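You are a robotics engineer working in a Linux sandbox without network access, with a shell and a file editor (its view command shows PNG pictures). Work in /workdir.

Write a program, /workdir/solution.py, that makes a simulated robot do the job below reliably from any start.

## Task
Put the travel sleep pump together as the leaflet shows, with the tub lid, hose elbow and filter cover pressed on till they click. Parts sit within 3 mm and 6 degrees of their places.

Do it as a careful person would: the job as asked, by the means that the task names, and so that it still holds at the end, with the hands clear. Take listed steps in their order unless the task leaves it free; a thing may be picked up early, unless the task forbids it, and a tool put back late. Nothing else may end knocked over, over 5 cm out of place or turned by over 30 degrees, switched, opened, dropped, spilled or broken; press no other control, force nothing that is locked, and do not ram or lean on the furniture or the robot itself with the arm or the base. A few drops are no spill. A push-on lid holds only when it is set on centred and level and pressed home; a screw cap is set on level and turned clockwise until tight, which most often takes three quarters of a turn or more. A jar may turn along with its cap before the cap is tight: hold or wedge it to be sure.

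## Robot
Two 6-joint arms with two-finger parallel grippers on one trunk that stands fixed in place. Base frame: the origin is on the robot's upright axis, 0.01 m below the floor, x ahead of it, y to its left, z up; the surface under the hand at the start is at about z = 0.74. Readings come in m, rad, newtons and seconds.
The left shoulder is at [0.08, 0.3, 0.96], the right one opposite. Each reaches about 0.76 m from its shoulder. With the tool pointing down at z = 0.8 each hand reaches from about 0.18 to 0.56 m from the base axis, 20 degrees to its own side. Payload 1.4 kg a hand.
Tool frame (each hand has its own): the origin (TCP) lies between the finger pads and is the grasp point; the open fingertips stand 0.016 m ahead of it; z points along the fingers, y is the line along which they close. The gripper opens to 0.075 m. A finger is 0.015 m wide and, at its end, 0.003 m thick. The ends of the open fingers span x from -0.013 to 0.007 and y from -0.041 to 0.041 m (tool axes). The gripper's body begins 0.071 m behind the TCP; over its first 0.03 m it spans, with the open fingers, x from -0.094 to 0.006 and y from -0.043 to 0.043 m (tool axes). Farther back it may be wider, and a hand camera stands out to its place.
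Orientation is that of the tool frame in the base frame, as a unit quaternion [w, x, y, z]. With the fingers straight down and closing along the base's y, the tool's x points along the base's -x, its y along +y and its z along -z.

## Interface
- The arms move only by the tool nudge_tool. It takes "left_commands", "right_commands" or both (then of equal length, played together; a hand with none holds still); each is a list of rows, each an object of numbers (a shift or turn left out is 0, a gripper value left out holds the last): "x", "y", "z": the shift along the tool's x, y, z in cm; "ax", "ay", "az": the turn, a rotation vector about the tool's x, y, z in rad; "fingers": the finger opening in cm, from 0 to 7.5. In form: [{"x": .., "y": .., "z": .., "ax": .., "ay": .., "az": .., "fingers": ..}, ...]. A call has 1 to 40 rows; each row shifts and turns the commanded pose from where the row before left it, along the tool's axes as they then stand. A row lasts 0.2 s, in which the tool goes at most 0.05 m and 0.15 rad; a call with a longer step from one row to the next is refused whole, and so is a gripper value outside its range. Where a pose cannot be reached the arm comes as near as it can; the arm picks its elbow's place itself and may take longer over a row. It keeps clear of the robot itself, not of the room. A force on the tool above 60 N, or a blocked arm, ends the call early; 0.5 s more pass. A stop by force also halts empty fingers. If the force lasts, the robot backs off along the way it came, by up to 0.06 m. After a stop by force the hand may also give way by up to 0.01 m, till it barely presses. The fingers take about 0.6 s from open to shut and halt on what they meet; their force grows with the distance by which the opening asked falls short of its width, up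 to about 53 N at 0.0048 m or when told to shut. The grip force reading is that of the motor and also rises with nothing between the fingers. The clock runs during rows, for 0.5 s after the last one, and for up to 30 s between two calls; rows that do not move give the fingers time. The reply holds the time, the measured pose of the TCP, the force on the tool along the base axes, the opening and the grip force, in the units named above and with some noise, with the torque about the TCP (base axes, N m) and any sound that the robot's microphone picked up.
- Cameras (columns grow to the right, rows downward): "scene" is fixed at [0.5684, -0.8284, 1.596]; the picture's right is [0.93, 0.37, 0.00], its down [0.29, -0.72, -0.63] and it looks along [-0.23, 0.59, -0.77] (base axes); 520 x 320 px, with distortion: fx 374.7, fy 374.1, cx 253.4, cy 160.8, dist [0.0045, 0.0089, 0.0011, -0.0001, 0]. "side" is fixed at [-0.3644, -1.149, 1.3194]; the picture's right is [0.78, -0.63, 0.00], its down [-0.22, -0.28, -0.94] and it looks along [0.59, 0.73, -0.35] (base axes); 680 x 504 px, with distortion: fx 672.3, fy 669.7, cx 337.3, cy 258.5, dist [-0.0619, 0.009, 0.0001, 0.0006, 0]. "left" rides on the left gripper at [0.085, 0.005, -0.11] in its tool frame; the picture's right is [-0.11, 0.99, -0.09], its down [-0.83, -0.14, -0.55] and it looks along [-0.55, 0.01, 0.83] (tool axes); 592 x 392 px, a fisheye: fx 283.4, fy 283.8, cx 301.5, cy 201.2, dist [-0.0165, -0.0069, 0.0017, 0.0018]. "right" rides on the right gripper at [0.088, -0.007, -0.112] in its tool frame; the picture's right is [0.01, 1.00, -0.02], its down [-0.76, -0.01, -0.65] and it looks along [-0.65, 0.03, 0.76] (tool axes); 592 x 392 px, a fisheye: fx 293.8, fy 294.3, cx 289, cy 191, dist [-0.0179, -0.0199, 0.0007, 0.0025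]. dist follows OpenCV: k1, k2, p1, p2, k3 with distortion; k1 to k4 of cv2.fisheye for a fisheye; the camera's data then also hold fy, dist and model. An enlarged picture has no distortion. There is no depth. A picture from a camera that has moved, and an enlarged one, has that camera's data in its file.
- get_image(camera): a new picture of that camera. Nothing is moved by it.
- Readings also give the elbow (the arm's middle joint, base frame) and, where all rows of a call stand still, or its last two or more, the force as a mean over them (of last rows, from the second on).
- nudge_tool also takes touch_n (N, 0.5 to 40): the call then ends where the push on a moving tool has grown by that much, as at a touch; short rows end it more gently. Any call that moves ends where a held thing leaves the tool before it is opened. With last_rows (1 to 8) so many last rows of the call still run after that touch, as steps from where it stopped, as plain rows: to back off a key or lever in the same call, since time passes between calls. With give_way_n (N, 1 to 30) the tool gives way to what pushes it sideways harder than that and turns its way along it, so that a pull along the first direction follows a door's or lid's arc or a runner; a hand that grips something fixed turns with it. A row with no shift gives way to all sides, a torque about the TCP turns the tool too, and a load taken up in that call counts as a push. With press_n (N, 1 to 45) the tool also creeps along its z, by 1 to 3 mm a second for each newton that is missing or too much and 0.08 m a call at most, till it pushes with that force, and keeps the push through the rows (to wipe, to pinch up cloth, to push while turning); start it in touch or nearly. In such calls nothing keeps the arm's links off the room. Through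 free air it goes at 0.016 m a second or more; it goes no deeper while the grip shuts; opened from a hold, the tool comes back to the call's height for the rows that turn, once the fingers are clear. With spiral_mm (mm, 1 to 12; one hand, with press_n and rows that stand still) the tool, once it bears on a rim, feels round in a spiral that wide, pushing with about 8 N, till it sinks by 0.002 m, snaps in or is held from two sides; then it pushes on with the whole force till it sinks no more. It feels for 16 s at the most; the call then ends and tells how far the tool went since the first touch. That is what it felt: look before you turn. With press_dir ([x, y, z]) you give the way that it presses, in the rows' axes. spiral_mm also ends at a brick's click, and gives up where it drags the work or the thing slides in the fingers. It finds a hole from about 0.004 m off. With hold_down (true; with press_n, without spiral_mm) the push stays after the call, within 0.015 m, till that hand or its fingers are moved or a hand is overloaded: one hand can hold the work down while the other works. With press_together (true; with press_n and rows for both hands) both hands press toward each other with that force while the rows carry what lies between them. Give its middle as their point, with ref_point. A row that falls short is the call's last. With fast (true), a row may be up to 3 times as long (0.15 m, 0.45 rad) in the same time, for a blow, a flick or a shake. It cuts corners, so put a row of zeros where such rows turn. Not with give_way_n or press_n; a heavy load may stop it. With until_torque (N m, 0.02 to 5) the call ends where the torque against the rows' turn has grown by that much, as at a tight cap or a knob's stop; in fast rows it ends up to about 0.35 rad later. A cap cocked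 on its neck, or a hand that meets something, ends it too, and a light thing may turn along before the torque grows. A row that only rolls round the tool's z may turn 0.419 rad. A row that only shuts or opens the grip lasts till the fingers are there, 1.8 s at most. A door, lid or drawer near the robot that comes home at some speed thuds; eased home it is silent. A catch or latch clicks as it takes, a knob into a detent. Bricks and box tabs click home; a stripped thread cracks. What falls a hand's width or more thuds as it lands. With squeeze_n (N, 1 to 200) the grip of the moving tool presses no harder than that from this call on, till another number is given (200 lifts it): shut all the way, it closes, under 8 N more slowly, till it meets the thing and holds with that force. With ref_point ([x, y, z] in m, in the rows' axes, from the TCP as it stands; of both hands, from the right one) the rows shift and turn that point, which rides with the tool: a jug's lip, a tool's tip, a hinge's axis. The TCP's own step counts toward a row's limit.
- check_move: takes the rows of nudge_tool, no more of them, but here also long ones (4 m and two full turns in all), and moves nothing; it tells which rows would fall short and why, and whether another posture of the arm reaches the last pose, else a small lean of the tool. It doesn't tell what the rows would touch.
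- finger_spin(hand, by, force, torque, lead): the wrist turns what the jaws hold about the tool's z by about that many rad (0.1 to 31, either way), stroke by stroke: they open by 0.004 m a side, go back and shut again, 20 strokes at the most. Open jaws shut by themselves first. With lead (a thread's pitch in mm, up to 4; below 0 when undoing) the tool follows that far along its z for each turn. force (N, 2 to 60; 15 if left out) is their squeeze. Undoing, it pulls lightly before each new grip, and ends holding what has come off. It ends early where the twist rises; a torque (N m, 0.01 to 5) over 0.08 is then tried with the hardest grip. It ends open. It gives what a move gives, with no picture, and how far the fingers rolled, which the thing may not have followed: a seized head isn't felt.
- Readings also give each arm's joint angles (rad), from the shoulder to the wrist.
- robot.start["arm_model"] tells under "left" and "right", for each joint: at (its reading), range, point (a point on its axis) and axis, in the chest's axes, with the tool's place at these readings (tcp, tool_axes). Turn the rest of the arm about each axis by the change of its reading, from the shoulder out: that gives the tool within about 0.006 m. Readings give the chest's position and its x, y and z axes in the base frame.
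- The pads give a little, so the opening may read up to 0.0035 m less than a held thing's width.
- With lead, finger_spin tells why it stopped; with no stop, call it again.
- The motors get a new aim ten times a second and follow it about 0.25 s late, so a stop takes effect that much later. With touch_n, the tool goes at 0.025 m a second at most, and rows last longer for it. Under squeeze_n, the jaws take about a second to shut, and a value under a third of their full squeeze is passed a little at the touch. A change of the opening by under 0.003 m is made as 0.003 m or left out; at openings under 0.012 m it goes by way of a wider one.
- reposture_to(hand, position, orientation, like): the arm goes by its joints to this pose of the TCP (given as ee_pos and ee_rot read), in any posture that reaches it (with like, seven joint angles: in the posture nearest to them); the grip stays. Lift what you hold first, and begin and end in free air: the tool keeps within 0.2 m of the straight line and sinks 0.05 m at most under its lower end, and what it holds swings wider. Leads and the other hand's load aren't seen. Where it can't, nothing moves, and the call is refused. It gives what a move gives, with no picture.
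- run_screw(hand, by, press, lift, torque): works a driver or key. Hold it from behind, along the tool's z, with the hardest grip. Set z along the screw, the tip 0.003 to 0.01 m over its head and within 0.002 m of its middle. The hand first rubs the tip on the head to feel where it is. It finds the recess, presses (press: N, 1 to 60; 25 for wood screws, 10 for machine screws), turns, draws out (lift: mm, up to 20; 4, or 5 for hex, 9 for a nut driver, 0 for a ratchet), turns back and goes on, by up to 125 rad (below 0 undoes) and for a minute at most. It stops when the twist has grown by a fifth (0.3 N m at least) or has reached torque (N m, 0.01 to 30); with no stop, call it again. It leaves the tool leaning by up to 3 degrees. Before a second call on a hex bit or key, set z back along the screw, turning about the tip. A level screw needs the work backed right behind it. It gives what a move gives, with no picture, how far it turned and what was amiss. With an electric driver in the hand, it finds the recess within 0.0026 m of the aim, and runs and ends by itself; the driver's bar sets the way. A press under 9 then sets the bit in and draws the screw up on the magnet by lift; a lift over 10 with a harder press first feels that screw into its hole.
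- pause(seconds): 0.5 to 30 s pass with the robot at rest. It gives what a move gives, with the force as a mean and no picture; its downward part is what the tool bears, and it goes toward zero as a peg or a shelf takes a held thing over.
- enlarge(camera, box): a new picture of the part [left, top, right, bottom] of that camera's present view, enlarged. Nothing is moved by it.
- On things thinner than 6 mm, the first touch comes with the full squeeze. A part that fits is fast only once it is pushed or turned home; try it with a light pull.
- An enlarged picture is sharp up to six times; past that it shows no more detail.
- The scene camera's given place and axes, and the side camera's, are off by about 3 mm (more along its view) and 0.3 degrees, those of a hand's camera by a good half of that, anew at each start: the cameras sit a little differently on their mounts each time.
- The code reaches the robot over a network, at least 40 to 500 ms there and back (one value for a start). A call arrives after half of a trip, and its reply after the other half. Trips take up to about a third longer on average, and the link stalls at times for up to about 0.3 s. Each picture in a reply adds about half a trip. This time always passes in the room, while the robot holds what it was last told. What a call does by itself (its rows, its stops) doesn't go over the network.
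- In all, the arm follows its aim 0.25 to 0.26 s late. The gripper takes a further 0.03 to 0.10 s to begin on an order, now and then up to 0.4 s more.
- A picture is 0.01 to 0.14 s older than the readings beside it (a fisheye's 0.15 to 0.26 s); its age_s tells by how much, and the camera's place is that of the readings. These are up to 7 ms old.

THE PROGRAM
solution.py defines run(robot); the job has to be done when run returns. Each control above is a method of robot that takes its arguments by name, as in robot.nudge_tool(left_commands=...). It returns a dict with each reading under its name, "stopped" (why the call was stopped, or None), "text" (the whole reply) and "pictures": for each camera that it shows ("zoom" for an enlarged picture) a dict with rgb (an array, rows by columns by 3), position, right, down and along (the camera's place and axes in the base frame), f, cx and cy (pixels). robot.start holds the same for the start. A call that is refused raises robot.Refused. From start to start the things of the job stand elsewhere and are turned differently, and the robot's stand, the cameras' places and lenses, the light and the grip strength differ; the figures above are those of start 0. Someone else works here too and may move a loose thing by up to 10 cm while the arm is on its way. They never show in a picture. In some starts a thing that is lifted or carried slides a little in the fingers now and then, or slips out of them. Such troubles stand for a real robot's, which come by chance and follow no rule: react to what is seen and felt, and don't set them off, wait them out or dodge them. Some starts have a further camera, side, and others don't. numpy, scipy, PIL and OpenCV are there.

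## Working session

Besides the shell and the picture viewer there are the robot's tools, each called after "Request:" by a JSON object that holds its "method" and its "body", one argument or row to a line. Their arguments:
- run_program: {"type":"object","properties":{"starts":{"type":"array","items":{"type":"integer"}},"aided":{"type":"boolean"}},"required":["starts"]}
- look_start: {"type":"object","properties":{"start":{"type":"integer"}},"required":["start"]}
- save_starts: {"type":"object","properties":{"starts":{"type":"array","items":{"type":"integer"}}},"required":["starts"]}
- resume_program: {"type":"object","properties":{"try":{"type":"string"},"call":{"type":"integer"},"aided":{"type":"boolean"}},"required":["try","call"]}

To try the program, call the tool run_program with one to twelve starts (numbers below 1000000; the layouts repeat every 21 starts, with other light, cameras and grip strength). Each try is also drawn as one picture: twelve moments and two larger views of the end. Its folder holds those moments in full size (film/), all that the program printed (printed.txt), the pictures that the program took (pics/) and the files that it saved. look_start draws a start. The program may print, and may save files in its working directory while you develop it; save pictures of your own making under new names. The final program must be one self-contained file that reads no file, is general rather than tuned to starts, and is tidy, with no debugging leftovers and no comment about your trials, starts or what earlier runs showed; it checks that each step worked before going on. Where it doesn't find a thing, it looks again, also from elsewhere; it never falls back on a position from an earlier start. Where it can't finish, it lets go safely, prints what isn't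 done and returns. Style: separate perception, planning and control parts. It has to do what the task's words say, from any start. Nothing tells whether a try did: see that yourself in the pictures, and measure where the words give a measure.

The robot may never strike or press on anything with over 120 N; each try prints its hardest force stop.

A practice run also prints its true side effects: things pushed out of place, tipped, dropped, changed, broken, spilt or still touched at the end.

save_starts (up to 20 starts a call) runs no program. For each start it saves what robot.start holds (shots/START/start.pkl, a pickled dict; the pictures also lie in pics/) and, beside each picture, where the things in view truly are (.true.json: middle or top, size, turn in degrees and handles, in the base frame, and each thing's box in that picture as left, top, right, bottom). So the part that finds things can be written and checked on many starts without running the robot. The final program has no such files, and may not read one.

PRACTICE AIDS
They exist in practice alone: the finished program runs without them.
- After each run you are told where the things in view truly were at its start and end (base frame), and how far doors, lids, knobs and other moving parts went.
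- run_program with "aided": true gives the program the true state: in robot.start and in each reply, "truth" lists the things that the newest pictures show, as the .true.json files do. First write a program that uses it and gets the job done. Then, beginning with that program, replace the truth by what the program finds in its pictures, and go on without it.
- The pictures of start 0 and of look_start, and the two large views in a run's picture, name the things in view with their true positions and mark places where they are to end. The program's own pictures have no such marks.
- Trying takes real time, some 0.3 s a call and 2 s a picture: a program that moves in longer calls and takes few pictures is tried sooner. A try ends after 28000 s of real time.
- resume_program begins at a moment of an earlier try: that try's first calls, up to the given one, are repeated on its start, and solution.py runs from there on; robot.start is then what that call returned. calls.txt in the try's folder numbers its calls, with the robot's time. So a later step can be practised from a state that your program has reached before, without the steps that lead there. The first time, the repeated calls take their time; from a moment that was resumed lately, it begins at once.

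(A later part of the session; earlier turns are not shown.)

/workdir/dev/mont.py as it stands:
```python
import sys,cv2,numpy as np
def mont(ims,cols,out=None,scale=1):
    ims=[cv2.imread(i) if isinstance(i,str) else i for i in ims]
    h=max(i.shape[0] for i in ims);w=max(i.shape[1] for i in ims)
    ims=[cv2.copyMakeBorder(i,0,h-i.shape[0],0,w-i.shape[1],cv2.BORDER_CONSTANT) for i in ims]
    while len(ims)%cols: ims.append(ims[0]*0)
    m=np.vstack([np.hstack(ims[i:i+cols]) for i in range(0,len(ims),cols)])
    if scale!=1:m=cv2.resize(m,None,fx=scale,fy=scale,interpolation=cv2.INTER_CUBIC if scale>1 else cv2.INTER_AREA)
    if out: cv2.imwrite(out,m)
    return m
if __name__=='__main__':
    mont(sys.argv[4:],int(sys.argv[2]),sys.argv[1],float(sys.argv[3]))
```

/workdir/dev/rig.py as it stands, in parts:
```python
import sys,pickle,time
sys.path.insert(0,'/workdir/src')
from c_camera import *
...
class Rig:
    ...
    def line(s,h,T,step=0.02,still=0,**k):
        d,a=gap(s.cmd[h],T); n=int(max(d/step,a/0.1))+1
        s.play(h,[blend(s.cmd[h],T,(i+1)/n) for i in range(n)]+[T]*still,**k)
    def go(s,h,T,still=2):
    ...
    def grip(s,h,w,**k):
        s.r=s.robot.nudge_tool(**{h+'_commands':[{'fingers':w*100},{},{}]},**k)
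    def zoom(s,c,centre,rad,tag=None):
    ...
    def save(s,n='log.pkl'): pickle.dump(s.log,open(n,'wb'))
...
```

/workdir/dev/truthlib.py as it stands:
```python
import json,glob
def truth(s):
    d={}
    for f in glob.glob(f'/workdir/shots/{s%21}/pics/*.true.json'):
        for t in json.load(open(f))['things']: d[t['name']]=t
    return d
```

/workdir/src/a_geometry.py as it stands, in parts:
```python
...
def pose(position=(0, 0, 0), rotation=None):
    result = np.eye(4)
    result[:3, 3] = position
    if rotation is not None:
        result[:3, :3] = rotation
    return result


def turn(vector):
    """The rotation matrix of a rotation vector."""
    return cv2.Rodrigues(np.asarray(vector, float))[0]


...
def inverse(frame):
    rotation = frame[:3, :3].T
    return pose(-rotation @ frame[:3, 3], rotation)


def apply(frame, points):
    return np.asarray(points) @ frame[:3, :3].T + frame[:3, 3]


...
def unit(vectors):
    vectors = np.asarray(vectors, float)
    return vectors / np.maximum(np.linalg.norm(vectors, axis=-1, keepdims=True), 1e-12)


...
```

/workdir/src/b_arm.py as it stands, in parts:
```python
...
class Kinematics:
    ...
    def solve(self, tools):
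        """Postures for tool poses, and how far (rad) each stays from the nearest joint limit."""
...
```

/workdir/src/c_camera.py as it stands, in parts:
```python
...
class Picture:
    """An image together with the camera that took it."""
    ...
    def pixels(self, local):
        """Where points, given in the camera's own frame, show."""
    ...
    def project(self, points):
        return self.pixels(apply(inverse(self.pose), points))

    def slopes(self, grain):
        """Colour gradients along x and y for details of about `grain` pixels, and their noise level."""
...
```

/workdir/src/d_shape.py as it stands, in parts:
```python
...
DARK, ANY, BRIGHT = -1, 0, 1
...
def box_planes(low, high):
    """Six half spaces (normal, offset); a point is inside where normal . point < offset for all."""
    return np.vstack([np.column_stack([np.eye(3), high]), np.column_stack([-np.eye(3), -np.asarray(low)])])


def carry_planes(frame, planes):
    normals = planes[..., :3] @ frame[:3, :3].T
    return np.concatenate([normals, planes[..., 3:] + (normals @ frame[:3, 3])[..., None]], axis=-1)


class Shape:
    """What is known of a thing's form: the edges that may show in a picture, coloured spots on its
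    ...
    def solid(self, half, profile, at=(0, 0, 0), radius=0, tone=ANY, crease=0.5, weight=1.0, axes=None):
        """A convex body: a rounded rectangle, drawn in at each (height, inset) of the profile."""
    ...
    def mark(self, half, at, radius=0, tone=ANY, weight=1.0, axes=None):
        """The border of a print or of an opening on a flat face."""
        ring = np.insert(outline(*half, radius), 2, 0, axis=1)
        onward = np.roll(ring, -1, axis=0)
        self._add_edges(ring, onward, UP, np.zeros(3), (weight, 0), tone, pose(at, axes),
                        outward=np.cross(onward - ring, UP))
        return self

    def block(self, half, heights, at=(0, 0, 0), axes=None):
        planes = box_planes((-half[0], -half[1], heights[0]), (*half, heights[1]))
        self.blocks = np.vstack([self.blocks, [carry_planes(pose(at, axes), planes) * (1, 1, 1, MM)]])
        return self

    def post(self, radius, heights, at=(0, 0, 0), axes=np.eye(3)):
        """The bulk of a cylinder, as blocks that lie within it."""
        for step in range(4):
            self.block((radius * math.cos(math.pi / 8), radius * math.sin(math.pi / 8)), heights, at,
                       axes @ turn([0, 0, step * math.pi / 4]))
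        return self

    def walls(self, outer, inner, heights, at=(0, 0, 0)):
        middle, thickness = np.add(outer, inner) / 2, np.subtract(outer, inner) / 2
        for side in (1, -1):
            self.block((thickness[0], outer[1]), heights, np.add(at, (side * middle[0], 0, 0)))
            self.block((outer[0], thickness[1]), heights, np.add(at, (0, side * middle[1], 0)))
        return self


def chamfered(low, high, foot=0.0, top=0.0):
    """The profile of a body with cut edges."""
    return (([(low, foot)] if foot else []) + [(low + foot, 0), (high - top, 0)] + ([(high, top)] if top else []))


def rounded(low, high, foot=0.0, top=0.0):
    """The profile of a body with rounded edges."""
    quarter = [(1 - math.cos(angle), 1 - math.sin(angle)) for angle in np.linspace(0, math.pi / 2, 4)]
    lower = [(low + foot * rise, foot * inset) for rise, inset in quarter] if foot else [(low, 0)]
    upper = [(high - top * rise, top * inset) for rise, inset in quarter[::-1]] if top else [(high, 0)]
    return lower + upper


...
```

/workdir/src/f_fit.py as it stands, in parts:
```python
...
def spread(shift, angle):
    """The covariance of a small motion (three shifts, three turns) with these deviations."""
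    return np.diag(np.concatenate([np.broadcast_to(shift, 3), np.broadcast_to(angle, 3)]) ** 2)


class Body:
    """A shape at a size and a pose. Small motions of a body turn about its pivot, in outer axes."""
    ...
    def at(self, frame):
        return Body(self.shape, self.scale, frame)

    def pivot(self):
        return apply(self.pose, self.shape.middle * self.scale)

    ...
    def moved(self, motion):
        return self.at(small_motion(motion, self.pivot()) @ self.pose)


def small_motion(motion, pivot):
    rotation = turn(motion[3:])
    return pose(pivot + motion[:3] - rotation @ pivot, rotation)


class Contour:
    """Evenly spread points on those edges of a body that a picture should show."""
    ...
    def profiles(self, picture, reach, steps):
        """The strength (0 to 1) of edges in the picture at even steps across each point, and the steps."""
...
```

```bash
cd /workdir; cat >> src/f_fit.py <<'E'

    def peaks(self, picture, reach, keep=5):
        """Offsets and strengths (0 to 1) of the clearest edges near each point."""
        power, offsets = self.profiles(picture, reach, 41)
        before, here, after = power[:, :-2], power[:, 1:-1], power[:, 2:]
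        heights = np.where((here >= before) & (here > after), here, 0)
        between = 0.5 * (before - after) / np.minimum(before - 2 * here + after, -1e-6)
        places = offsets[1:-1] + np.clip(between, -0.5, 0.5) * (offsets[1] - offsets[0])
        best = np.argsort(-heights, axis=1)[:, :keep]
        heights = np.take_along_axis(heights, best, axis=1)
        strengths = heights ** 2 / (heights ** 2 + 2.0) * (0.6 + 0.4 * heights / (heights[:, :1] + 1e-6))
        return np.take_along_axis(places, best, axis=1), strengths


class Evidence:
    """Edges found near the contours of bodies that move as one, linear in that motion."""

    def __init__(self, views, pivot, reach, count):
        self.contours = [Contour(picture, body, blocks, count) for picture, body, blocks in views]
        found = [contour.peaks(view[0], reach) for contour, view in zip(self.contours, views)]
        self.places = np.vstack([places for places, _ in found]).astype(np.float32)
        self.strengths = np.vstack([strengths for _, strengths in found]).astype(np.float32)
        self.rates = np.vstack([contour.rates(pivot) for contour in self.contours])
        self.weights = np.concatenate([contour.weights for contour in self.contours])
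        self.noise = np.hypot(0.12 * MM, 0.5 / np.concatenate([contour.zoom for contour in self.contours]))

    def _matches(self, motions, width):
        misses = self.places - (motions @ self.rates.T).astype(np.float32)[..., None]
        widths = np.maximum(width, 1.5 * self.noise).astype(np.float32)[:, None]
        return misses, self.strengths * np.exp(-0.5 * np.minimum((misses / widths) ** 2, 60)), widths[:, 0]

    def support(self, motions, width):
        """The share of the contour that lies on edges after each of these motions."""
        return self._matches(motions, width)[1].max(axis=-1) @ self.weights / max(self.weights.sum(), 1e-9)

    def improve(self, motions, width, prior, prior_information):
        """One robust least-squares step for each motion; also gives the information in the edges."""
        misses, matches, widths = self._matches(motions, width)
        matches = matches * self.strengths
        shares = matches / (matches.sum(axis=-1, keepdims=True) + 0.15)
        worth = self.weights / widths ** 2 * min(1.0, 60 * len(self.contours) / max(len(widths), 1))
        information = (self.rates.T * (shares.sum(axis=-1) * worth)[:, None]) @ self.rates
        pull = ((shares * misses).sum(axis=-1) * worth) @ self.rates + (prior - motions) @ prior_information
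        return motions + np.linalg.solve(information + prior_information, pull[..., None])[..., 0], information


class Fit:
    """The motion that lays bodies onto their edges in the pictures.

    `views` holds (picture, body, blocks that may hide it); `doubt` is the covariance of the motion."""

    def __init__(self, views, doubt, pivot=None, count=260):
        self.pivot = views[0][1].pivot() if pivot is None else pivot
        prior_information = np.linalg.inv(doubt)
        rates = np.vstack([Contour(*view, 60).rates(self.pivot) for view in views] + [np.zeros((1, 6))])
        reach = np.clip(2.5 * np.sqrt(np.percentile(((rates @ doubt) * rates).sum(axis=1), 90)), 2 * MM, 20 * MM)
        random = np.random.default_rng(0)
        total = np.zeros(6)
        scatter = doubt
        while True:
            self.motion = small_motion(total, self.pivot)
            self.evidence = Evidence([(picture, body.at(self.motion @ body.pose), blocks)
                                      for picture, body, blocks in views], self.pivot + total[:3], reach, count)
            tries = random.standard_normal((int(reach / MM * 60), 6)) @ np.linalg.cholesky(scatter).T
            tries = tries[np.argsort(-self.evidence.support(tries, reach / 8))[:len(tries) // 25]]
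            tries[-1] = 0
            for width in reach / np.array([6, 8, 10, 14, 18, 18]):
                tries, information = self.evidence.improve(tries, width, -total, prior_information)
            supports = self.evidence.support(tries, reach / 18)
            surprise = (((tries + total) @ prior_information) * (tries + total)).sum(axis=1)
            best = np.argmax(supports - 0.002 * surprise)
            total = total + tries[best]
            if reach <= 1.5 * MM:
                break
            reach = max(reach / 3, 1.5 * MM)
            rates = self.evidence.rates
            scatter = np.linalg.inv(prior_information + rates.T @ rates / (len(rates) + 1) / (reach / 8) ** 2)
        self.vector = total
        self.motion = small_motion(total, self.pivot)
        self.information = information[best]
        self.support = float(self.evidence.support(tries[best], 0.3 * MM))
        self.shown = len(self.evidence.weights) / (count * len(views))
        self.body = views[0][1].at(self.motion @ views[0][1].pose)
E
cat > dev/models.py <<'E'
from f_fit import *
FRONT=turn([math.pi/2,0,0]); BACK=turn([-math.pi/2,0,0])
def fin(s):
    p=s.ends.reshape(-1,3); s.middle=(p.min(0)+p.max(0))/2; return s
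def pump(p):
    s=Shape()
    s.solid((p['plx'],68),rounded(0,p['plh'],2,2),(p['plx']-107,0,0),p['plr'],DARK,weight=.6).block((100,66),(0,p['plh']))
    bx=p['bx'];top=p['top']
    s.solid((p['bhx'],p['bhy']),rounded(p['plh'],top,0,p['bf']),(bx,0,0),p['br'],weight=.7,crease=0)
    s.block((63.5,54),(14,top-1),(bx,0,0)).block((54,63.5),(14,top-1),(bx,0,0)).block((60,60),(14,top),(bx,0,0))
    s.mark((p['lx'],p['ly']),(p['lcx'],p['lcy'],p['lz']),tone=DARK).mark((p['lix'],p['liy']),(p['lcx'],p['lcy'],p['lz']),tone=BRIGHT)
    k=(p['kx'],p['ky'],0)
    s.solid((p['kr'],)*2,chamfered(top,p['kh'],0,p['kc']),k,p['kr'],DARK,crease=0).post(p['kr'],(top,p['kh']),k)
    h=(p['hx'],p['hy'],0)
    s.solid((p['hhx'],p['hhy']),chamfered(top,94),h,tone=DARK,crease=.3).block((p['hhx'],p['hhy']),(top,94),h)
    b=(107-p['whx'],0,0)
    s.solid((p['whx'],p['why']),chamfered(p['plh'],p['wh']),b,crease=.7).walls((p['whx'],p['why']),(p['wix'],p['wiy']),(14,p['wih']),b)
    s.mark((p['wix'],p['wiy']),(b[0],0,p['wih']),tone=DARK,weight=.7)
    s.mark((p['dr'],)*2,(p['dx'],0,p['dz']),p['dr'],BRIGHT)
    for i in range(-6,7,2): s.mark((p['vw'],p['vh']),(p['vx']+i*p['vp'],-p['bhy']-.1,p['vz']),tone=DARK,weight=.4,axes=FRONT)
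    return fin(s)
PUMP=dict(plx=106,plh=14,plr=13,bx=-40,top=81,bhx=64,bhy=64,bf=5,br=14,lx=27.5,ly=16.5,lcx=-66,lcy=-34,lz=81,lix=25,liy=14,kx=-8,ky=-34,kr=14,kh=87,kc=1,
 hx=-42,hy=33,hhx=26,hhy=14.5,whx=37,why=63,wh=39,wix=31,wiy=58,wih=36,dr=24,dx=70,dz=14,vw=1,vh=9,vx=-38,vp=6,vz=31)
def tub(p):
    s=Shape()
    s.solid((29,56),chamfered(p['z0'],60),crease=.8)
    s.mark((29-p['w'],56-p['w']),(0,0,60))
    s.mark((29-p['w'],56-p['w']),(0,0,p['fz']),weight=.4)
    s.walls((29,56),(26.5,53.5),(0,60))
    for y,a in((-p['ly'],FRONT),(p['ly'],BACK)): s.mark((p['lw'],p['lh']),(0,y,p['lz']),tone=DARK,axes=a)
    return fin(s)
TUB=dict(z0=1,w=2.5,fz=3,lw=18,lh=.5,lz=48,ly=56.1)
def lid(p):
    s=Shape()
    s.solid((29,56),rounded(p['z0'],p['z1'],p['f'],p['f']),radius=p['r'],tone=DARK,crease=0).block((28,55),(p['z0'],p['z1']))
    s.solid((p['so'],)*2,chamfered(p['z1'],30),radius=p['so'],crease=.8).post(p['so'],(p['z1'],28))
    s.mark((p['si'],)*2,(0,0,p['sz']),p['si'],DARK)
    return fin(s)
LID=dict(z0=6,z1=16,f=2,r=5,so=15,si=12,sz=28.5)
def seal(p):
    s=Shape()
    s.solid((29,56),rounded(p['z0'],9,p['f'],p['f']),radius=1,crease=0).walls((29,56),(p['ix'],p['iy']),(p['z0'],9)).walls((26,53),(p['ix'],p['iy']),(0,8))
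    s.mark((p['ix'],p['iy']),(0,0,p['iz']),weight=.8).mark((p['ix'],p['iy']),(0,0,p['bz']),weight=.8)
    return fin(s)
SEAL=dict(z0=5,f=1,ix=22,iy=49,iz=8.5,bz=.5)
def baffle(p): return fin(Shape().solid((p['hx'],p['hy']),chamfered(0,51,p['c'],p['c2']),crease=.4))
BAFFLE=dict(hx=25.6,hy=1.75,c=.6,c2=.6)
def pleated(p):
    s=Shape().solid((22,p['hy']),chamfered(0,p['h'],p['c'],p['c2']),crease=.4)
    for y,a in((-3,FRONT),(3,BACK)):
        for i in(-4.5,-1.5,1.5,4.5): s.mark((p['w'],p['l']),(i*p['p'],y,15),tone=DARK,axes=a,weight=.4)
    return fin(s)
PLEATED=dict(hy=3,h=30,c=.8,c2=.8,w=.5,l=12,p=4)
def coarse(p): return fin(Shape().solid((22,p['hy']),chamfered(0,p['h'],p['c'],p['c2']),crease=.4))
COARSE=dict(hy=5.5,h=30,c=1,c2=1)
def cover(p):
    s=Shape().solid((29,p['hy']),rounded(0,p['h'],p['f'],p['f']),radius=p['f'],tone=DARK,crease=0)
    for i in range(-4,5): s.mark((p['w'],p['l']),(i*p['p'],0,p['h']),tone=DARK,weight=.4)
    return fin(s)
COVER=dict(hy=18,h=34,f=1,w=1.2,l=11,p=5)
def elbow(p):
    s=Shape()
    s.solid((p['r0'],)*2,chamfered(0,p['z1'],p['c0']),radius=p['r0'],crease=.3).post(p['r0'],(1,p['z1']))
    s.solid((13.5,)*2,chamfered(p['z1'],p['h'],p['c1'],p['c2']),radius=13.5,crease=.4).post(13.5,(p['z1']+1,43))
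    a=(0,0,p['sz'])
    s.solid((p['sr'],)*2,chamfered(0,p['sl'],0,p['sc']),a,p['sr'],crease=.3,axes=BACK).post(p['sr'],(0,33),a,BACK)
    s.mark((p['hr'],)*2,(0,p['sl'],p['sz']),p['hr'],DARK,axes=BACK)
    return fin(s)
ELBOW=dict(r0=11,z1=14,c0=1.5,h=46,c1=1,c2=4,sz=32,sr=11,sl=34,sc=1,hr=9)
M={'travel sleep pump':(pump,PUMP),'water tub':(tub,TUB),'tub lid':(lid,LID),'tub seal':(seal,SEAL),'baffle':(baffle,BAFFLE),'pleated filter':(pleated,PLEATED),'coarse filter':(coarse,COARSE),'filter cover':(cover,COVER),'hose elbow':(elbow,ELBOW)}
E
cat > dev/viz.py <<'E'
import sys; sys.path.insert(0,'/workdir/src')
from f_fit import *
from mont import mont
NB=np.zeros((0,6,4))
def draw(pic,bodies,blocks=NB,n=900,txt=None,gamma=.7):
    im=np.ascontiguousarray((255*(pic.rgb[...,::-1]/255.)**gamma).astype(np.uint8))
    for b,col in zip(bodies,itertools.cycle([(0,0,255),(0,255,0),(255,0,255),(0,255,255),(255,128,0)])):
        c=Contour(pic,b,np.vstack([blocks]+[o.blocks() for o in bodies if o is not b]),n)
        for p in c.pixels: cv2.circle(im,(int(p[0]*16),int(p[1]*16)),10,col,-1,cv2.LINE_AA,4)
    if txt: cv2.putText(im,txt,(5,22),0,.7,(0,255,255),2)
    return im
E
cat > dev/calib.py <<'E'
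import sys; sys.path.insert(0,'/workdir/dev')
from rig import *
from models import *
from viz import *
from truthlib import truth
def fingers(tool,op):
    B=[]
    for sg in(1,-1):
        pl=np.array([[1,0,0,.012],[0,0,1,.02],[0,-sg,0,-op/2+.003],[*unit([-.087,0,.081]),0],[*unit([0,sg,.3]),0],[0,0,-1,.12]])
        pl[3,3]=pl[3,:3]@[-.016,0,.018]; pl[4,3]=pl[4,:3]@[0,sg*(op/2+.007),.016]; B.append(pl)
    B.append(box_planes((-.1,-.06,-.2),(.006,.06,-.068)))
    return carry_planes(tool,np.array(B))
def shiftsearch(pic,body,blocks,R=0.035):
    best=None
    z=np.median(Contour(pic,body,blocks,100).zoom)
    (gx,gy),fl=pic.slopes(1.0)
    a=(gx*gx).sum(2);b=(gy*gy).sum(2);c=(gx*gy).sum(2);n=a+b+4*fl**2
    F=cv2.GaussianBlur(np.dstack([(a-b)/n,2*c/n]),(0,0),z*.8*MM); r=int(R*z)
    F=cv2.copyMakeBorder(F,r,r,r,r,cv2.BORDER_CONSTANT); d=unit(body.pivot()-pic.pose[:3,3])
    for ang in np.arange(-6,7,2)*DEG:
        bb=body.moved(np.r_[0,0,0,d*ang]); C=Contour(pic,bb,blocks,400)
        T=np.zeros((*pic.rgb.shape[:2],2),np.float32); n=C.normals; px=C.pixels.round().astype(int)
        T[px[:,1],px[:,0]]=np.c_[n[:,0]**2-n[:,1]**2,2*n[:,0]*n[:,1]]*C.weights[:,None]
        S=cv2.matchTemplate(F,T,cv2.TM_CCORR); _,v,_,loc=cv2.minMaxLoc(S)
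        if best is None or v>best[0]:
            depth=apply(inverse(pic.pose),bb.pivot())[2]
            d2=unit(bb.pivot()+pic.pose[:3,:2]@((np.array(loc)-r)/pic.focal*depth)-pic.pose[:3,3])
            best=v,bb.at(small_motion(np.r_[0,0,0,np.cross(d,d2)],pic.pose[:3,3])@bb.pose)
    return best[1]
def adjust(build,p,V,iters=(4,3,2,1.5,1,1,1),fixed=()):
    keys=[k for k in p if k not in fixed]; p=dict(p)
    for reach in iters:
        sh=build(p); D=[(build({**p,k:p[k]+.01}).ends-sh.ends)/.01 for k in keys]
        nk=len(keys); H=np.zeros((nk+6*len(V),)*2); g=np.zeros(len(H)); sup=[]
        for i,v in enumerate(V):
            v[1]=Body(sh,v[1].scale,v[1].pose); b=v[1]
            e=Evidence([v],b.pivot(),reach*MM,1500); c=e.contours[0]
            mis,mat,w=e._matches(np.zeros(6),reach*MM/3 if reach>1 else 0); mat=mat*e.strengths; shs=mat/(mat.sum(-1,keepdims=True)+.15)
            J=np.zeros((len(w),len(H))); J[:,nk+6*i:nk+6*i+6]=e.rates
            for j,d in enumerate(D):
                dp=(d[c.edges,1]*(1-c.shares[:,None])+d[c.edges,0]*c.shares[:,None])*b.scale@b.pose[:3,:3].T; J[:,j]=(dp*c.pulls).sum(1)
            W=e.weights/w**2*.1; H+=(J.T*(shs.sum(1)*W))@J; g+=((shs*mis).sum(1)*W)@J; sup.append(e.support(np.zeros(6),.3*MM))
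        H+=np.diag([1.]*nk+[1e4,1e4,1e4,100,100,100]*len(V)); x=np.linalg.solve(H,g)
        for j,k in enumerate(keys): p[k]=max(p[k]+x[j],.11) if p[k]>0 else p[k]+x[j]
        for i,v in enumerate(V): v[1]=v[1].moved(x[nk+6*i:nk+6*i+6])
    sd=np.sqrt(np.diag(np.linalg.inv(H)))
    print(np.round(sup,2),' '.join(f'{k}={p[k]:.2f}' + (f'(±{sd[j]:.1f})' if sd[j]>.2 else '') for j,k in enumerate(keys)))
    return p
if __name__=='__main__':
  for name in sys.argv[1:]:
    name=[n for n in M if name in n][0]; build,p=M[name]; V=[]
    for f,st,sc in(('006_start0',0,1.0349),('007_start19',19,.9399)):
        t=truth(st)[name]
        for l in pickle.load(open(f'/workdir/runs/{f}/log.pkl','rb')):
            if l['tag']!=name and not(name.startswith('travel') and l['tag']=='bay'): continue
            pic=Picture(l['pic']); sh=build(p); bl=fingers(l['tool']['right'],.075) if l['cam']=='right' else NB
            Rs=[turn([0,0,t['yaw']*DEG])]
            if 'elbow' in name: Rs=[turn([0,0,(t['yaw']+a)*DEG])@turn([0,sg*90*DEG,0])@turn([0,0,-sg*10*DEG]) for a in range(0,360,90) for sg in(1,-1)]
            fs=[Fit([(pic,shiftsearch(pic,Body(sh,sc,pose(t['centre']-R@sh.middle*sc,R)),bl),bl)],spread(.003,3*DEG)) for R in Rs]
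            V.append([pic,max(fs,key=lambda f:f.support).body,bl])
    for rep in range(3):
        p=adjust(build,p,V,(4,3,2,1.5,1,1) if rep==0 else (2,1.5,1,1,1))
        for v in V: v[1]=Fit([v],spread(.003,3*DEG),count=500).body
    p=adjust(build,p,V,(1,1,1))
    pickle.dump((p,[(v[0].__dict__.update(_slopes={}) or v[0],v[1].scale,v[1].pose,v[2]) for v in V]),open(f'/workdir/dev/cal_{name.split()[-1] if "filter" not in name.split()[-1] else name.split()[0]}.pkl','wb'))
    mont([draw(v[0],[v[1]],v[2])[:592,:592] for v in V[::max(1,len(V)//6)][:6]],3,'/workdir/view/a.png',.85)
E
time python3 dev/calib.py pump
```

```text
[0.66 0.54 0.62 0.58 0.7  0.52 0.59 0.78 0.64 0.43 0.65 0.65 0.42 0.56 0.74 0.61 0.55 0.66 0.66 0.74 0.49 0.72 0.67 0.65 0.69 0.72 0.66 0.64 0.7  0.46 0.55 0.6 ] plx=104.55(±0.2) plh=16.83 plr=11.58(±0.4) bx=-40.04 top=82.35 bhx=65.33 bhy=67.68 bf=4.11(±0.2) br=13.13(±0.3) lx=28.01 ly=17.08 lcx=-68.50 lcy=-34.87 lz=82.59 lix=25.38 liy=14.19 kx=-8.13 ky=-34.94 kr=13.86 kh=89.24(±0.3) kc=1.35(±0.4) hx=-43.38 hy=32.56 hhx=25.59 hhy=14.38 whx=37.97 why=64.77 wh=40.50 wix=29.81 wiy=58.22 wih=37.01 dr=26.16 dx=68.98 dz=16.65 vw=0.96 vh=8.73(±0.8) vx=-40.88(±0.2) vp=6.04 vz=32.95(±0.8)
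[0.73 0.79 0.63 0.64 0.84 0.86 0.66 0.83 0.73 0.82 0.67 0.73 0.58 0.64 0.79 0.62 0.65 0.69 0.73 0.78 0.63 0.78 0.66 0.69 0.74 0.82 0.7  0.72 0.84 0.9  0.78 0.66] plx=104.36 plh=17.28 plr=12.27(±0.3) bx=-39.82 top=82.49 bhx=65.25 bhy=68.25 bf=3.83(±0.2) br=13.70(±0.2) lx=28.09 ly=17.06 lcx=-68.42 lcy=-35.26 lz=82.71 lix=25.39 liy=14.16 kx=-7.94 ky=-35.24 kr=13.87 kh=89.45(±0.3) kc=1.38(±0.4) hx=-43.24 hy=32.22 hhx=25.70 hhy=14.42 whx=37.98 why=65.14 wh=40.91 wix=29.70 wiy=56.81 wih=37.82 dr=26.26(±1.0) dx=68.99(±1.0) dz=16.65(±1.0) vw=1.02 vh=8.56(±0.7) vx=-40.76(±0.2) vp=6.02 vz=34.07(±0.7)
[0.74 0.81 0.64 0.64 0.84 0.85 0.67 0.83 0.74 0.83 0.69 0.73 0.58 0.63 0.79 0.63 0.64 0.7  0.73 0.78 0.63 0.77 0.66 0.69 0.74 0.83 0.7  0.77 0.85 0.89 0.79 0.67] plx=104.44(±0.2) plh=17.47 plr=13.10(±0.4) bx=-39.85 top=82.53 bhx=65.27 bhy=68.32 bf=3.85(±0.2) br=13.81(±0.2) lx=28.11 ly=17.08 lcx=-68.48 lcy=-35.29 lz=82.76 lix=25.38 liy=14.17 kx=-7.96 ky=-35.28 kr=13.88 kh=89.53(±0.3) kc=1.43(±0.4) hx=-43.28 hy=32.22 hhx=25.71 hhy=14.44 whx=38.00 why=65.22 wh=40.98 wix=29.71 wiy=56.87 wih=37.90 dr=26.26(±1.0) dx=68.99(±1.0) dz=16.65(±1.0) vw=1.02 vh=8.97(±0.6) vx=-40.77(±0.2) vp=6.01 vz=35.27(±0.6)
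[0.73 0.81 0.65 0.66 0.85 0.85 0.67 0.83 0.75 0.83 0.69 0.73 0.59 0.65 0.78 0.63 0.64 0.7  0.73 0.78 0.65 0.77 0.67 0.69 0.74 0.83 0.69 0.74 0.85 0.9  0.78 0.67] plx=104.35 plh=17.44 plr=13.34(±0.3) bx=-39.77 top=82.49 bhx=65.24 bhy=68.30 bf=3.83(±0.2) br=13.77(±0.2) lx=28.11 ly=17.07 lcx=-68.38 lcy=-35.28 lz=82.73 lix=25.37 liy=14.17 kx=-7.87 ky=-35.28 kr=13.89 kh=89.48(±0.3) kc=1.44(±0.4) hx=-43.18 hy=32.22 hhx=25.68 hhy=14.42 whx=37.98 why=65.19 wh=40.90 wix=29.70 wiy=56.85 wih=37.82 dr=26.26(±1.0) dx=68.99(±1.0) dz=16.65(±1.0) vw=1.02 vh=8.96(±0.6) vx=-40.67(±0.2) vp=6.01 vz=35.30(±0.6)
real	0m19.428s
user	0m31.189s
sys	0m0.670s
```

View /workdir/view/a.png

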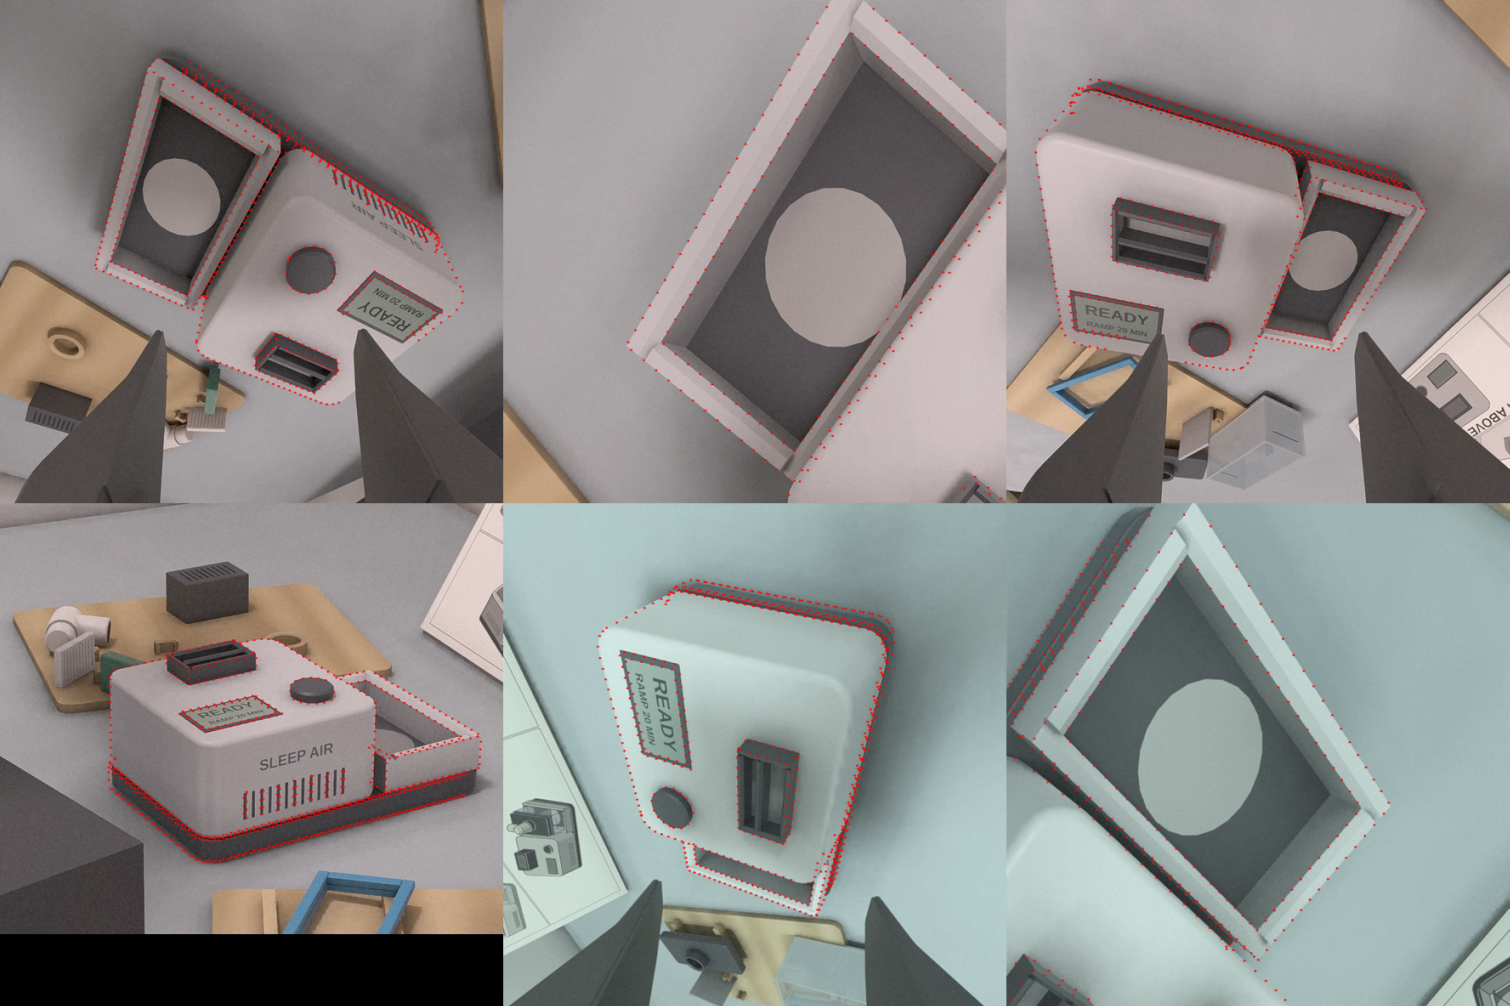

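```bash
cd /workdir; python3 - <<'E'
import re
s=open('dev/models.py').read()
s=s.replace("""s.solid((p['plx'],68),rounded(0,p['plh'],2,2),(p['plx']-107,0,0),p['plr'],DARK,weight=.6).block((100,66),(0,p['plh']))
    bx=p['bx'];""","""s.solid((p['plx'],p['ply']),rounded(0,p['plh'],2,2),(p['plc'],0,0),p['plr'],DARK,0,weight=.6).block((100,66),(0,15))
    bx=-42;""")
s=s.replace("s.solid((p['bhx'],p['bhy']),rounded(p['plh'],top,0,p['bf'])","s.solid((p['bhx'],68),rounded(p['b0'],top,p['bf'],p['bf'])").replace("-p['bhy']-.1","-68.1")
s=s.replace("b=(107-p['whx'],0,0)","b=(p['wx'],0,0)").replace("chamfered(top,94),h","chamfered(top,p['hz']),h").replace("(top,94),h","(top,93),h").replace("chamfered(p['plh'],p['wh'])","chamfered(p['w0'],p['wh'])")
s=s.replace("s.block((63.5,54),(14,top-1),(bx,0,0)).block((54,63.5),(14,top-1),(bx,0,0)).block((60,60),(14,top),(bx,0,0))","s.block((64.5,57),(16,top-1),(bx,0,0)).block((54,67.5),(16,top-1),(bx,0,0)).block((61,64),(16,top),(bx,0,0))")
s=re.sub(r"PUMP=dict\(.*?\n.*?\n","""PUMP=dict(plx=105,ply=68,plc=-2,plh=16,b0=16,w0=16,plr=14,top=82,bhx=65,bf=4,br=14,lx=28,ly=17,lcx=-70.3,lcy=-35,lz=82.2,lix=25.2,liy=14.1,kx=-10,ky=-35,kr=14,kh=89,kc=1.5,
 hx=-45.3,hy=32,hhx=25.6,hhy=14.4,hz=94,whx=37.8,why=64.8,wx=66.3,wh=40.5,wix=29.6,wiy=56.6,wih=37.5,dr=25,dx=66.3,dz=16.3,vw=1,vh=9,vx=-42.8,vp=6,vz=35)
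""",s,flags=re.S,count=1)
open('dev/models.py','w').write(s)
E
export OPENBLAS_NUM_THREADS=1; python3 dev/calib.py pump | tail -1; for n in 'water tub' lid seal baffle pleated coarse cover elbow; do echo $n; python3 dev/calib.py "$n" | tail -1; cp view/a.png "view/c_$n.png"; done
python3 - <<'E'
import sys; sys.path.insert(0,'/workdir/dev')
from mont import *
mont([cv2.imread(f'view/c_{n}.png')[:503] for n in ['water tub','lid','seal','elbow']],1,'view/a.png',.85)
E
```

```text
[0.85 0.93 0.84 0.87 0.92 0.95 0.8  0.89 0.89 0.88 0.82 0.88 0.82 0.86 0.86 0.84 0.73 0.78 0.85 0.92 0.8  0.89 0.73 0.82 0.84 0.91 0.86 0.89 0.87 0.93 0.89 0.83] plx=104.03 ply=67.42 plc=-2.20 plh=18.54(±0.6) b0=16.94(±0.2) w0=17.16 plr=12.38(±0.4) top=83.45 bhx=65.00 bf=4.33(±0.2) br=14.15(±0.2) lx=27.87 ly=16.94 lcx=-70.04 lcy=-34.99 lz=83.87 lix=25.13 liy=14.06 kx=-10.01 ky=-35.01 kr=13.81 kh=90.24(±0.3) kc=1.46(±0.4) hx=-45.03 hy=31.98 hhx=25.37 hhy=14.27 hz=95.16 whx=37.68 why=64.66 wx=65.95 wh=41.27 wix=29.46 wiy=56.41 wih=38.29 dr=26.05 dx=65.96 dz=17.31 vw=1.04 vh=9.03(±0.4) vx=-43.12 vp=6.00 vz=36.32(±0.4)
water tub
[0.37 0.78 0.84 0.73 0.69 0.74 0.86 0.82 0.67] z0=0.92 w=2.86 fz=4.20 lw=18.09(±0.3) lh=0.61 lz=44.78 ly=56.24
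lid
[0.81 0.82 0.89 0.79 0.79 0.86 0.77 0.69 0.78] z0=4.70 z1=16.20 f=1.97 r=5.24 so=14.89 si=11.20 sz=29.04
seal
[0.95 0.92 0.93 0.95 0.93 0.91 0.89 0.89 0.89] z0=3.84(±0.4) f=1.35(±0.3) ix=22.04 iy=49.05 iz=8.45 bz=0.11
baffle
[0.87 0.8  0.94 0.88 0.87 0.86 0.86 0.9  0.8 ] hx=25.30 hy=1.76 c=0.86(±0.3) c2=0.11
pleated
[0.92 0.87 0.93 0.88 0.82 0.94 0.87 0.92 0.91] hy=3.07 h=29.72 c=0.59 c2=0.11 w=0.47 l=14.73 p=3.99
coarse
[0.89 0.88 0.94 0.83 0.88 0.93 0.94 0.95 0.93] hy=5.54 h=29.24 c=0.24 c2=0.11
cover
[0.98 0.88 0.96 0.96 0.96 0.98 0.92 0.96 0.91] hy=17.93 h=34.28 f=1.35 w=1.06 l=11.06 p=5.00
elbow
[0.87 0.87 0.87 0.88 0.7  0.88 0.82 0.87 0.86] r0=11.02 z1=13.78 c0=1.51 h=46.04 c1=0.35 c2=3.98 sz=31.06 sr=11.07 sl=34.05 sc=1.10 hr=9.11
```

View /workdir/view/a.png

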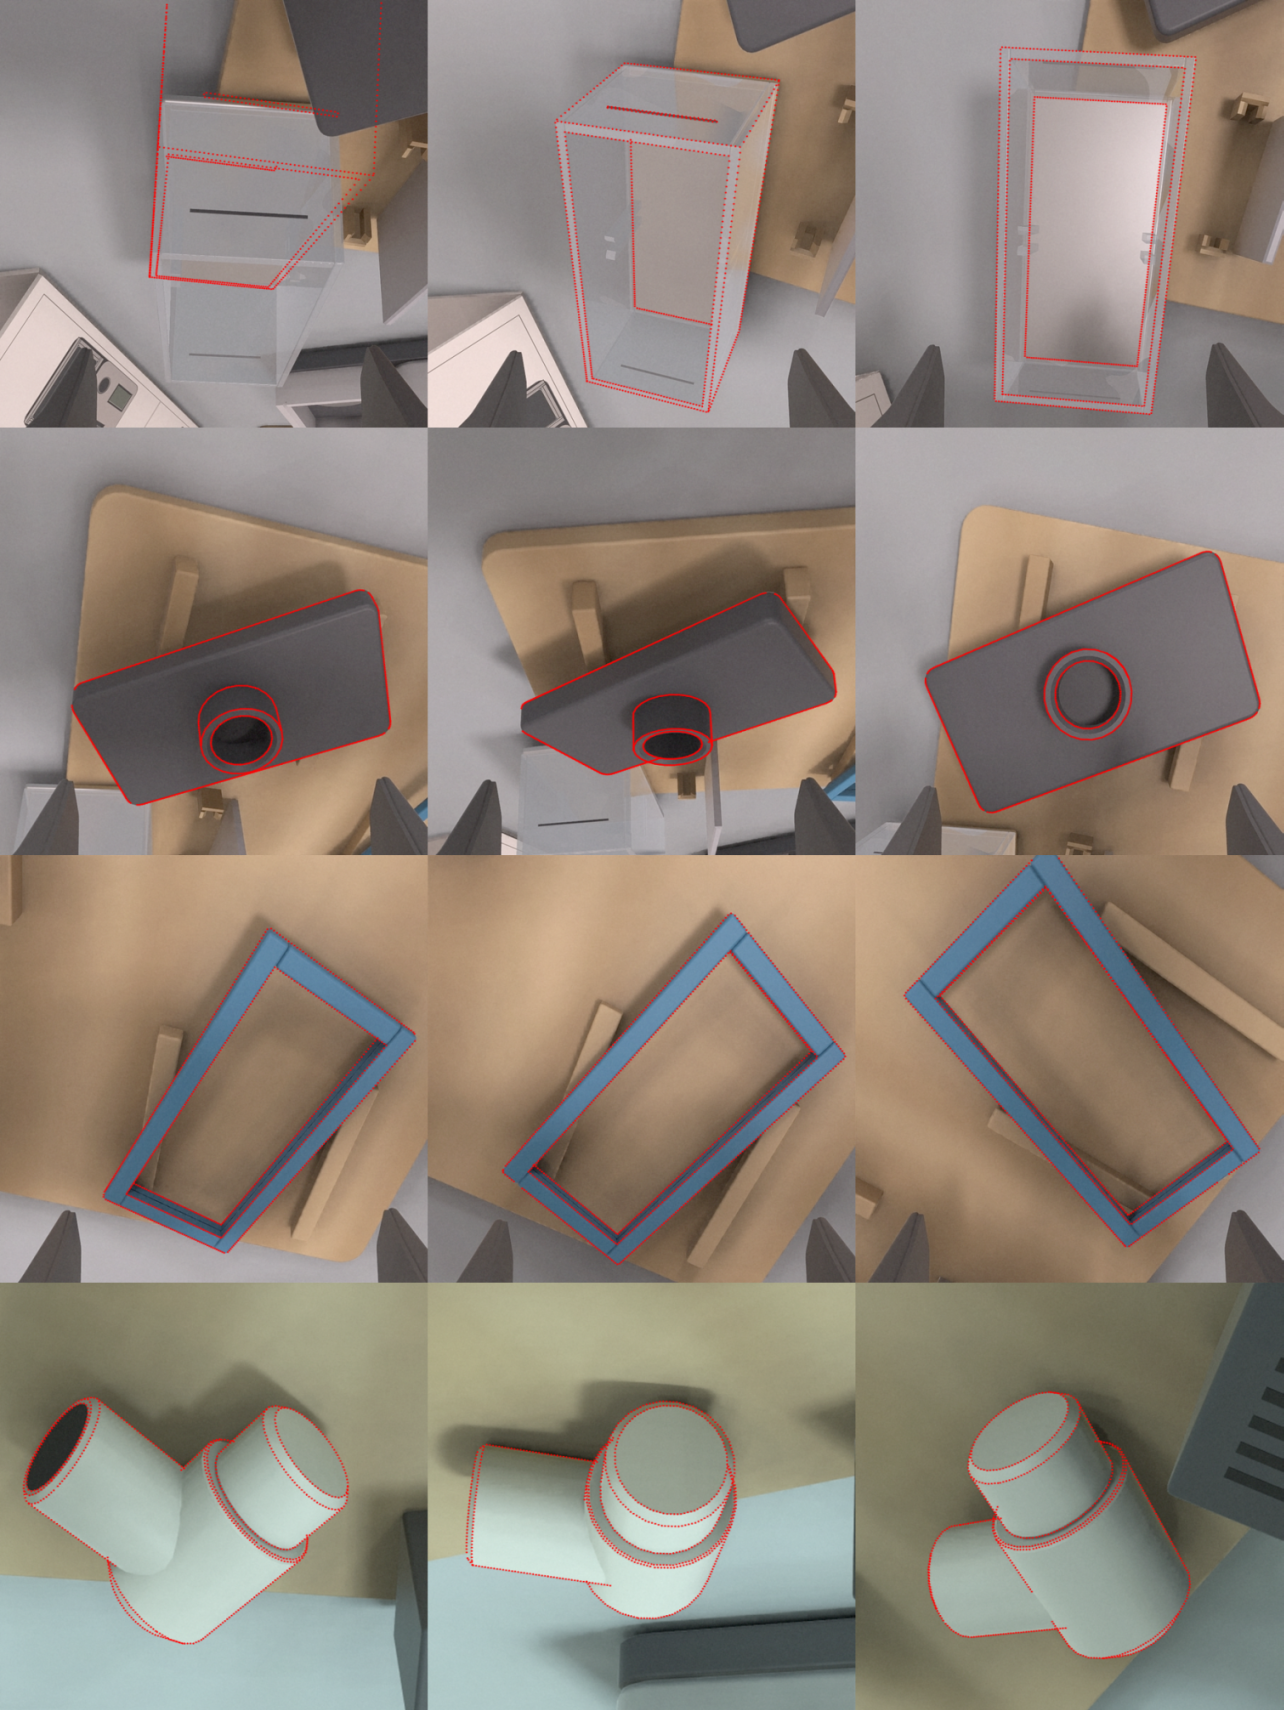

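```bash
cd /workdir; export OPENBLAS_NUM_THREADS=1; python3 - <<'E'
import sys; sys.path.insert(0,'/workdir/dev')
from calib import *
def rect(v,o,ax,ay,half,k=8,g=5,gain=True):
    pic,sc,P,_=v
    x,y=np.meshgrid(np.arange(-half[0],half[0],1/k),np.arange(half[1],-half[1],-1/k))
    pts=np.array(o)+x[...,None]*np.array(ax)+y[...,None]*np.array(ay)
    uv=pic.project(apply(P,pts*sc*MM)).astype(np.float32)
    im=cv2.remap(pic.rgb[...,::-1],uv[...,0],uv[...,1],cv2.INTER_CUBIC).astype(float)
    lo,hi=np.percentile(im,[1,50 if gain else 99]); im=np.clip((im-lo)/(hi-lo)*200,0,255).astype(np.uint8)
    for t in range(-100,100,g):
        X=int((t+half[0])*k);Y=int((half[1]-t)*k)
        cv2.line(im,(X,0),(X,15),(0,0,255));cv2.putText(im,str(t),(X,25),0,.35,(0,0,255)); cv2.line(im,(0,Y),(int(half[0]*k*.7),Y),(0,0,255));cv2.putText(im,str(t),(0,Y),0,.35,(0,0,255))
    return im
p,V=pickle.load(open('dev/cal_pump.pkl','rb'))
d=[unit(apply(inverse(v[2]),v[0].pose[:3,3])-np.array([-.045,.032,.095])) for v in V]
o=sorted(range(len(V)),key=lambda i:abs(d[i][1])+ (9 if V[i][0].focal[0]>800 else 0))[:3]
A=[rect(V[i],(-45,32,94),(1,0,0),(0,1,0),(30,20)) for i in o]; print([d[i] for i in o])
p,V=pickle.load(open('dev/cal_tub.pkl','rb'))
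for i in(1,4,6):
    e=apply(inverse(V[i][2]),V[i][0].pose[:3,3]); print(e)
    A.append(rect(V[i],(-np.sign(e[0])*22,0,20),(0,1,0),(0,0,1),(30,20),gain=False))
A+= [rect(V[i],(0,0,z),(1,0,0),(0,1,0),(30,20),gain=False) for i,z in((2,30),(1,30),(6,30))]
mont(A,3,'view/a.png')
E
cat > solution.py <<'E'
import sys; sys.path.insert(0,'/workdir/dev')
from rig import *
def run(robot):
    g=Rig(robot); t=g.truth['travel sleep pump']; c=np.array(t['centre']); rng=np.random.default_rng(1)
    D=np.diag([-1,1,-1.])
    park={'left':pose([0.2,0.52,1.02],turn([0,0,.8])@D),'right':pose([0.2,-0.52,1.02],turn([0,0,-.8])@D)}
    for h in park: g.go(h,park[h])
    g.zoom('scene',c,0.14,'pump'); g.zoom('side',c,0.14,'pump')
    for h in park:
        k=g.k[h]; N=20000
        R=(Rotation.from_rotvec(rng.normal(0,.4,(N,3))*[1,1,0])*Rotation.from_rotvec(rng.uniform(-3,3,(N,1))*UP)).as_matrix()@D
        T=np.tile(np.eye(4),(N,1,1));T[:,:3,:3]=R;T[:,:3,3]=rng.uniform([.3,-.1,.87],[.58,.4,1.05],(N,3))*[1,1 if h=='left' else -1,1]
        pts=np.array([[0,.04,.016],[0,-.04,.016],[-.094,.05,-.07],[-.094,-.05,-.07],[.11,0,-.09]])
        W=np.einsum('nij,kj->nki',R,pts)+T[:,None,:3,3]; C=T@g.mount[h]
        loc=np.einsum('nji,nj->ni',C[:,:3,:3],c-C[:,:3,3]); px=g.cam[h].pixels(loc)
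        q,m=k.solve(T)
        ok=(m>.1)&(W[...,2].min(1)>.89)&(loc[:,2]>.22)&(px[:,0]>110)&(px[:,0]<480)&(px[:,1]>70)&(px[:,1]<150)
        T=list(T[ok][:24]); 
        while T:
            q0=k.solve(g.cmd[h])[0]; i=np.argmin([np.abs(k.solve(x)[0]-q0).sum() for x in T]); x=T.pop(i)
            g.go(h,x,still=4); 
            if g.zoom(h,c,0.15,'pump'): g.log[-1]['r']={a:b for a,b in g.r.items() if a.startswith(h)}; g.log[-1]['cmd']=x
        g.go(h,park[h])
    g.go('left',pose([0.35,0.1,0.97],turn([0,0,-1.5])@turn([0,-.8,0])@D)); 
    for op in(.075,.02):
      g.grip('right',op)
      for a in(-1.57,-.8,0,.8,1.57):
        T=pose([0.37,-0.27,0.93],turn([0,0,a])@D)@pose([.044,0,0]); g.go('right',T,4)
        for cam in('left','side'): g.zoom(cam,apply(T,[-0.01,0,-.09]),.15,'grip')
      g.zoom('right',apply(T,[-0.02,0,-.02]),.09,'self')
    g.save()
E
```

```text
[array([-0.5514,  0.0716,  0.8312]), array([ 0.0937, -0.1546,  0.9835]), array([ 0.1563, -0.2017,  0.9669])]
[-0.0595 -0.1243  0.2258]
[-0.1756  0.0412  0.1716]
[0.0278 0.111  0.2295]
```

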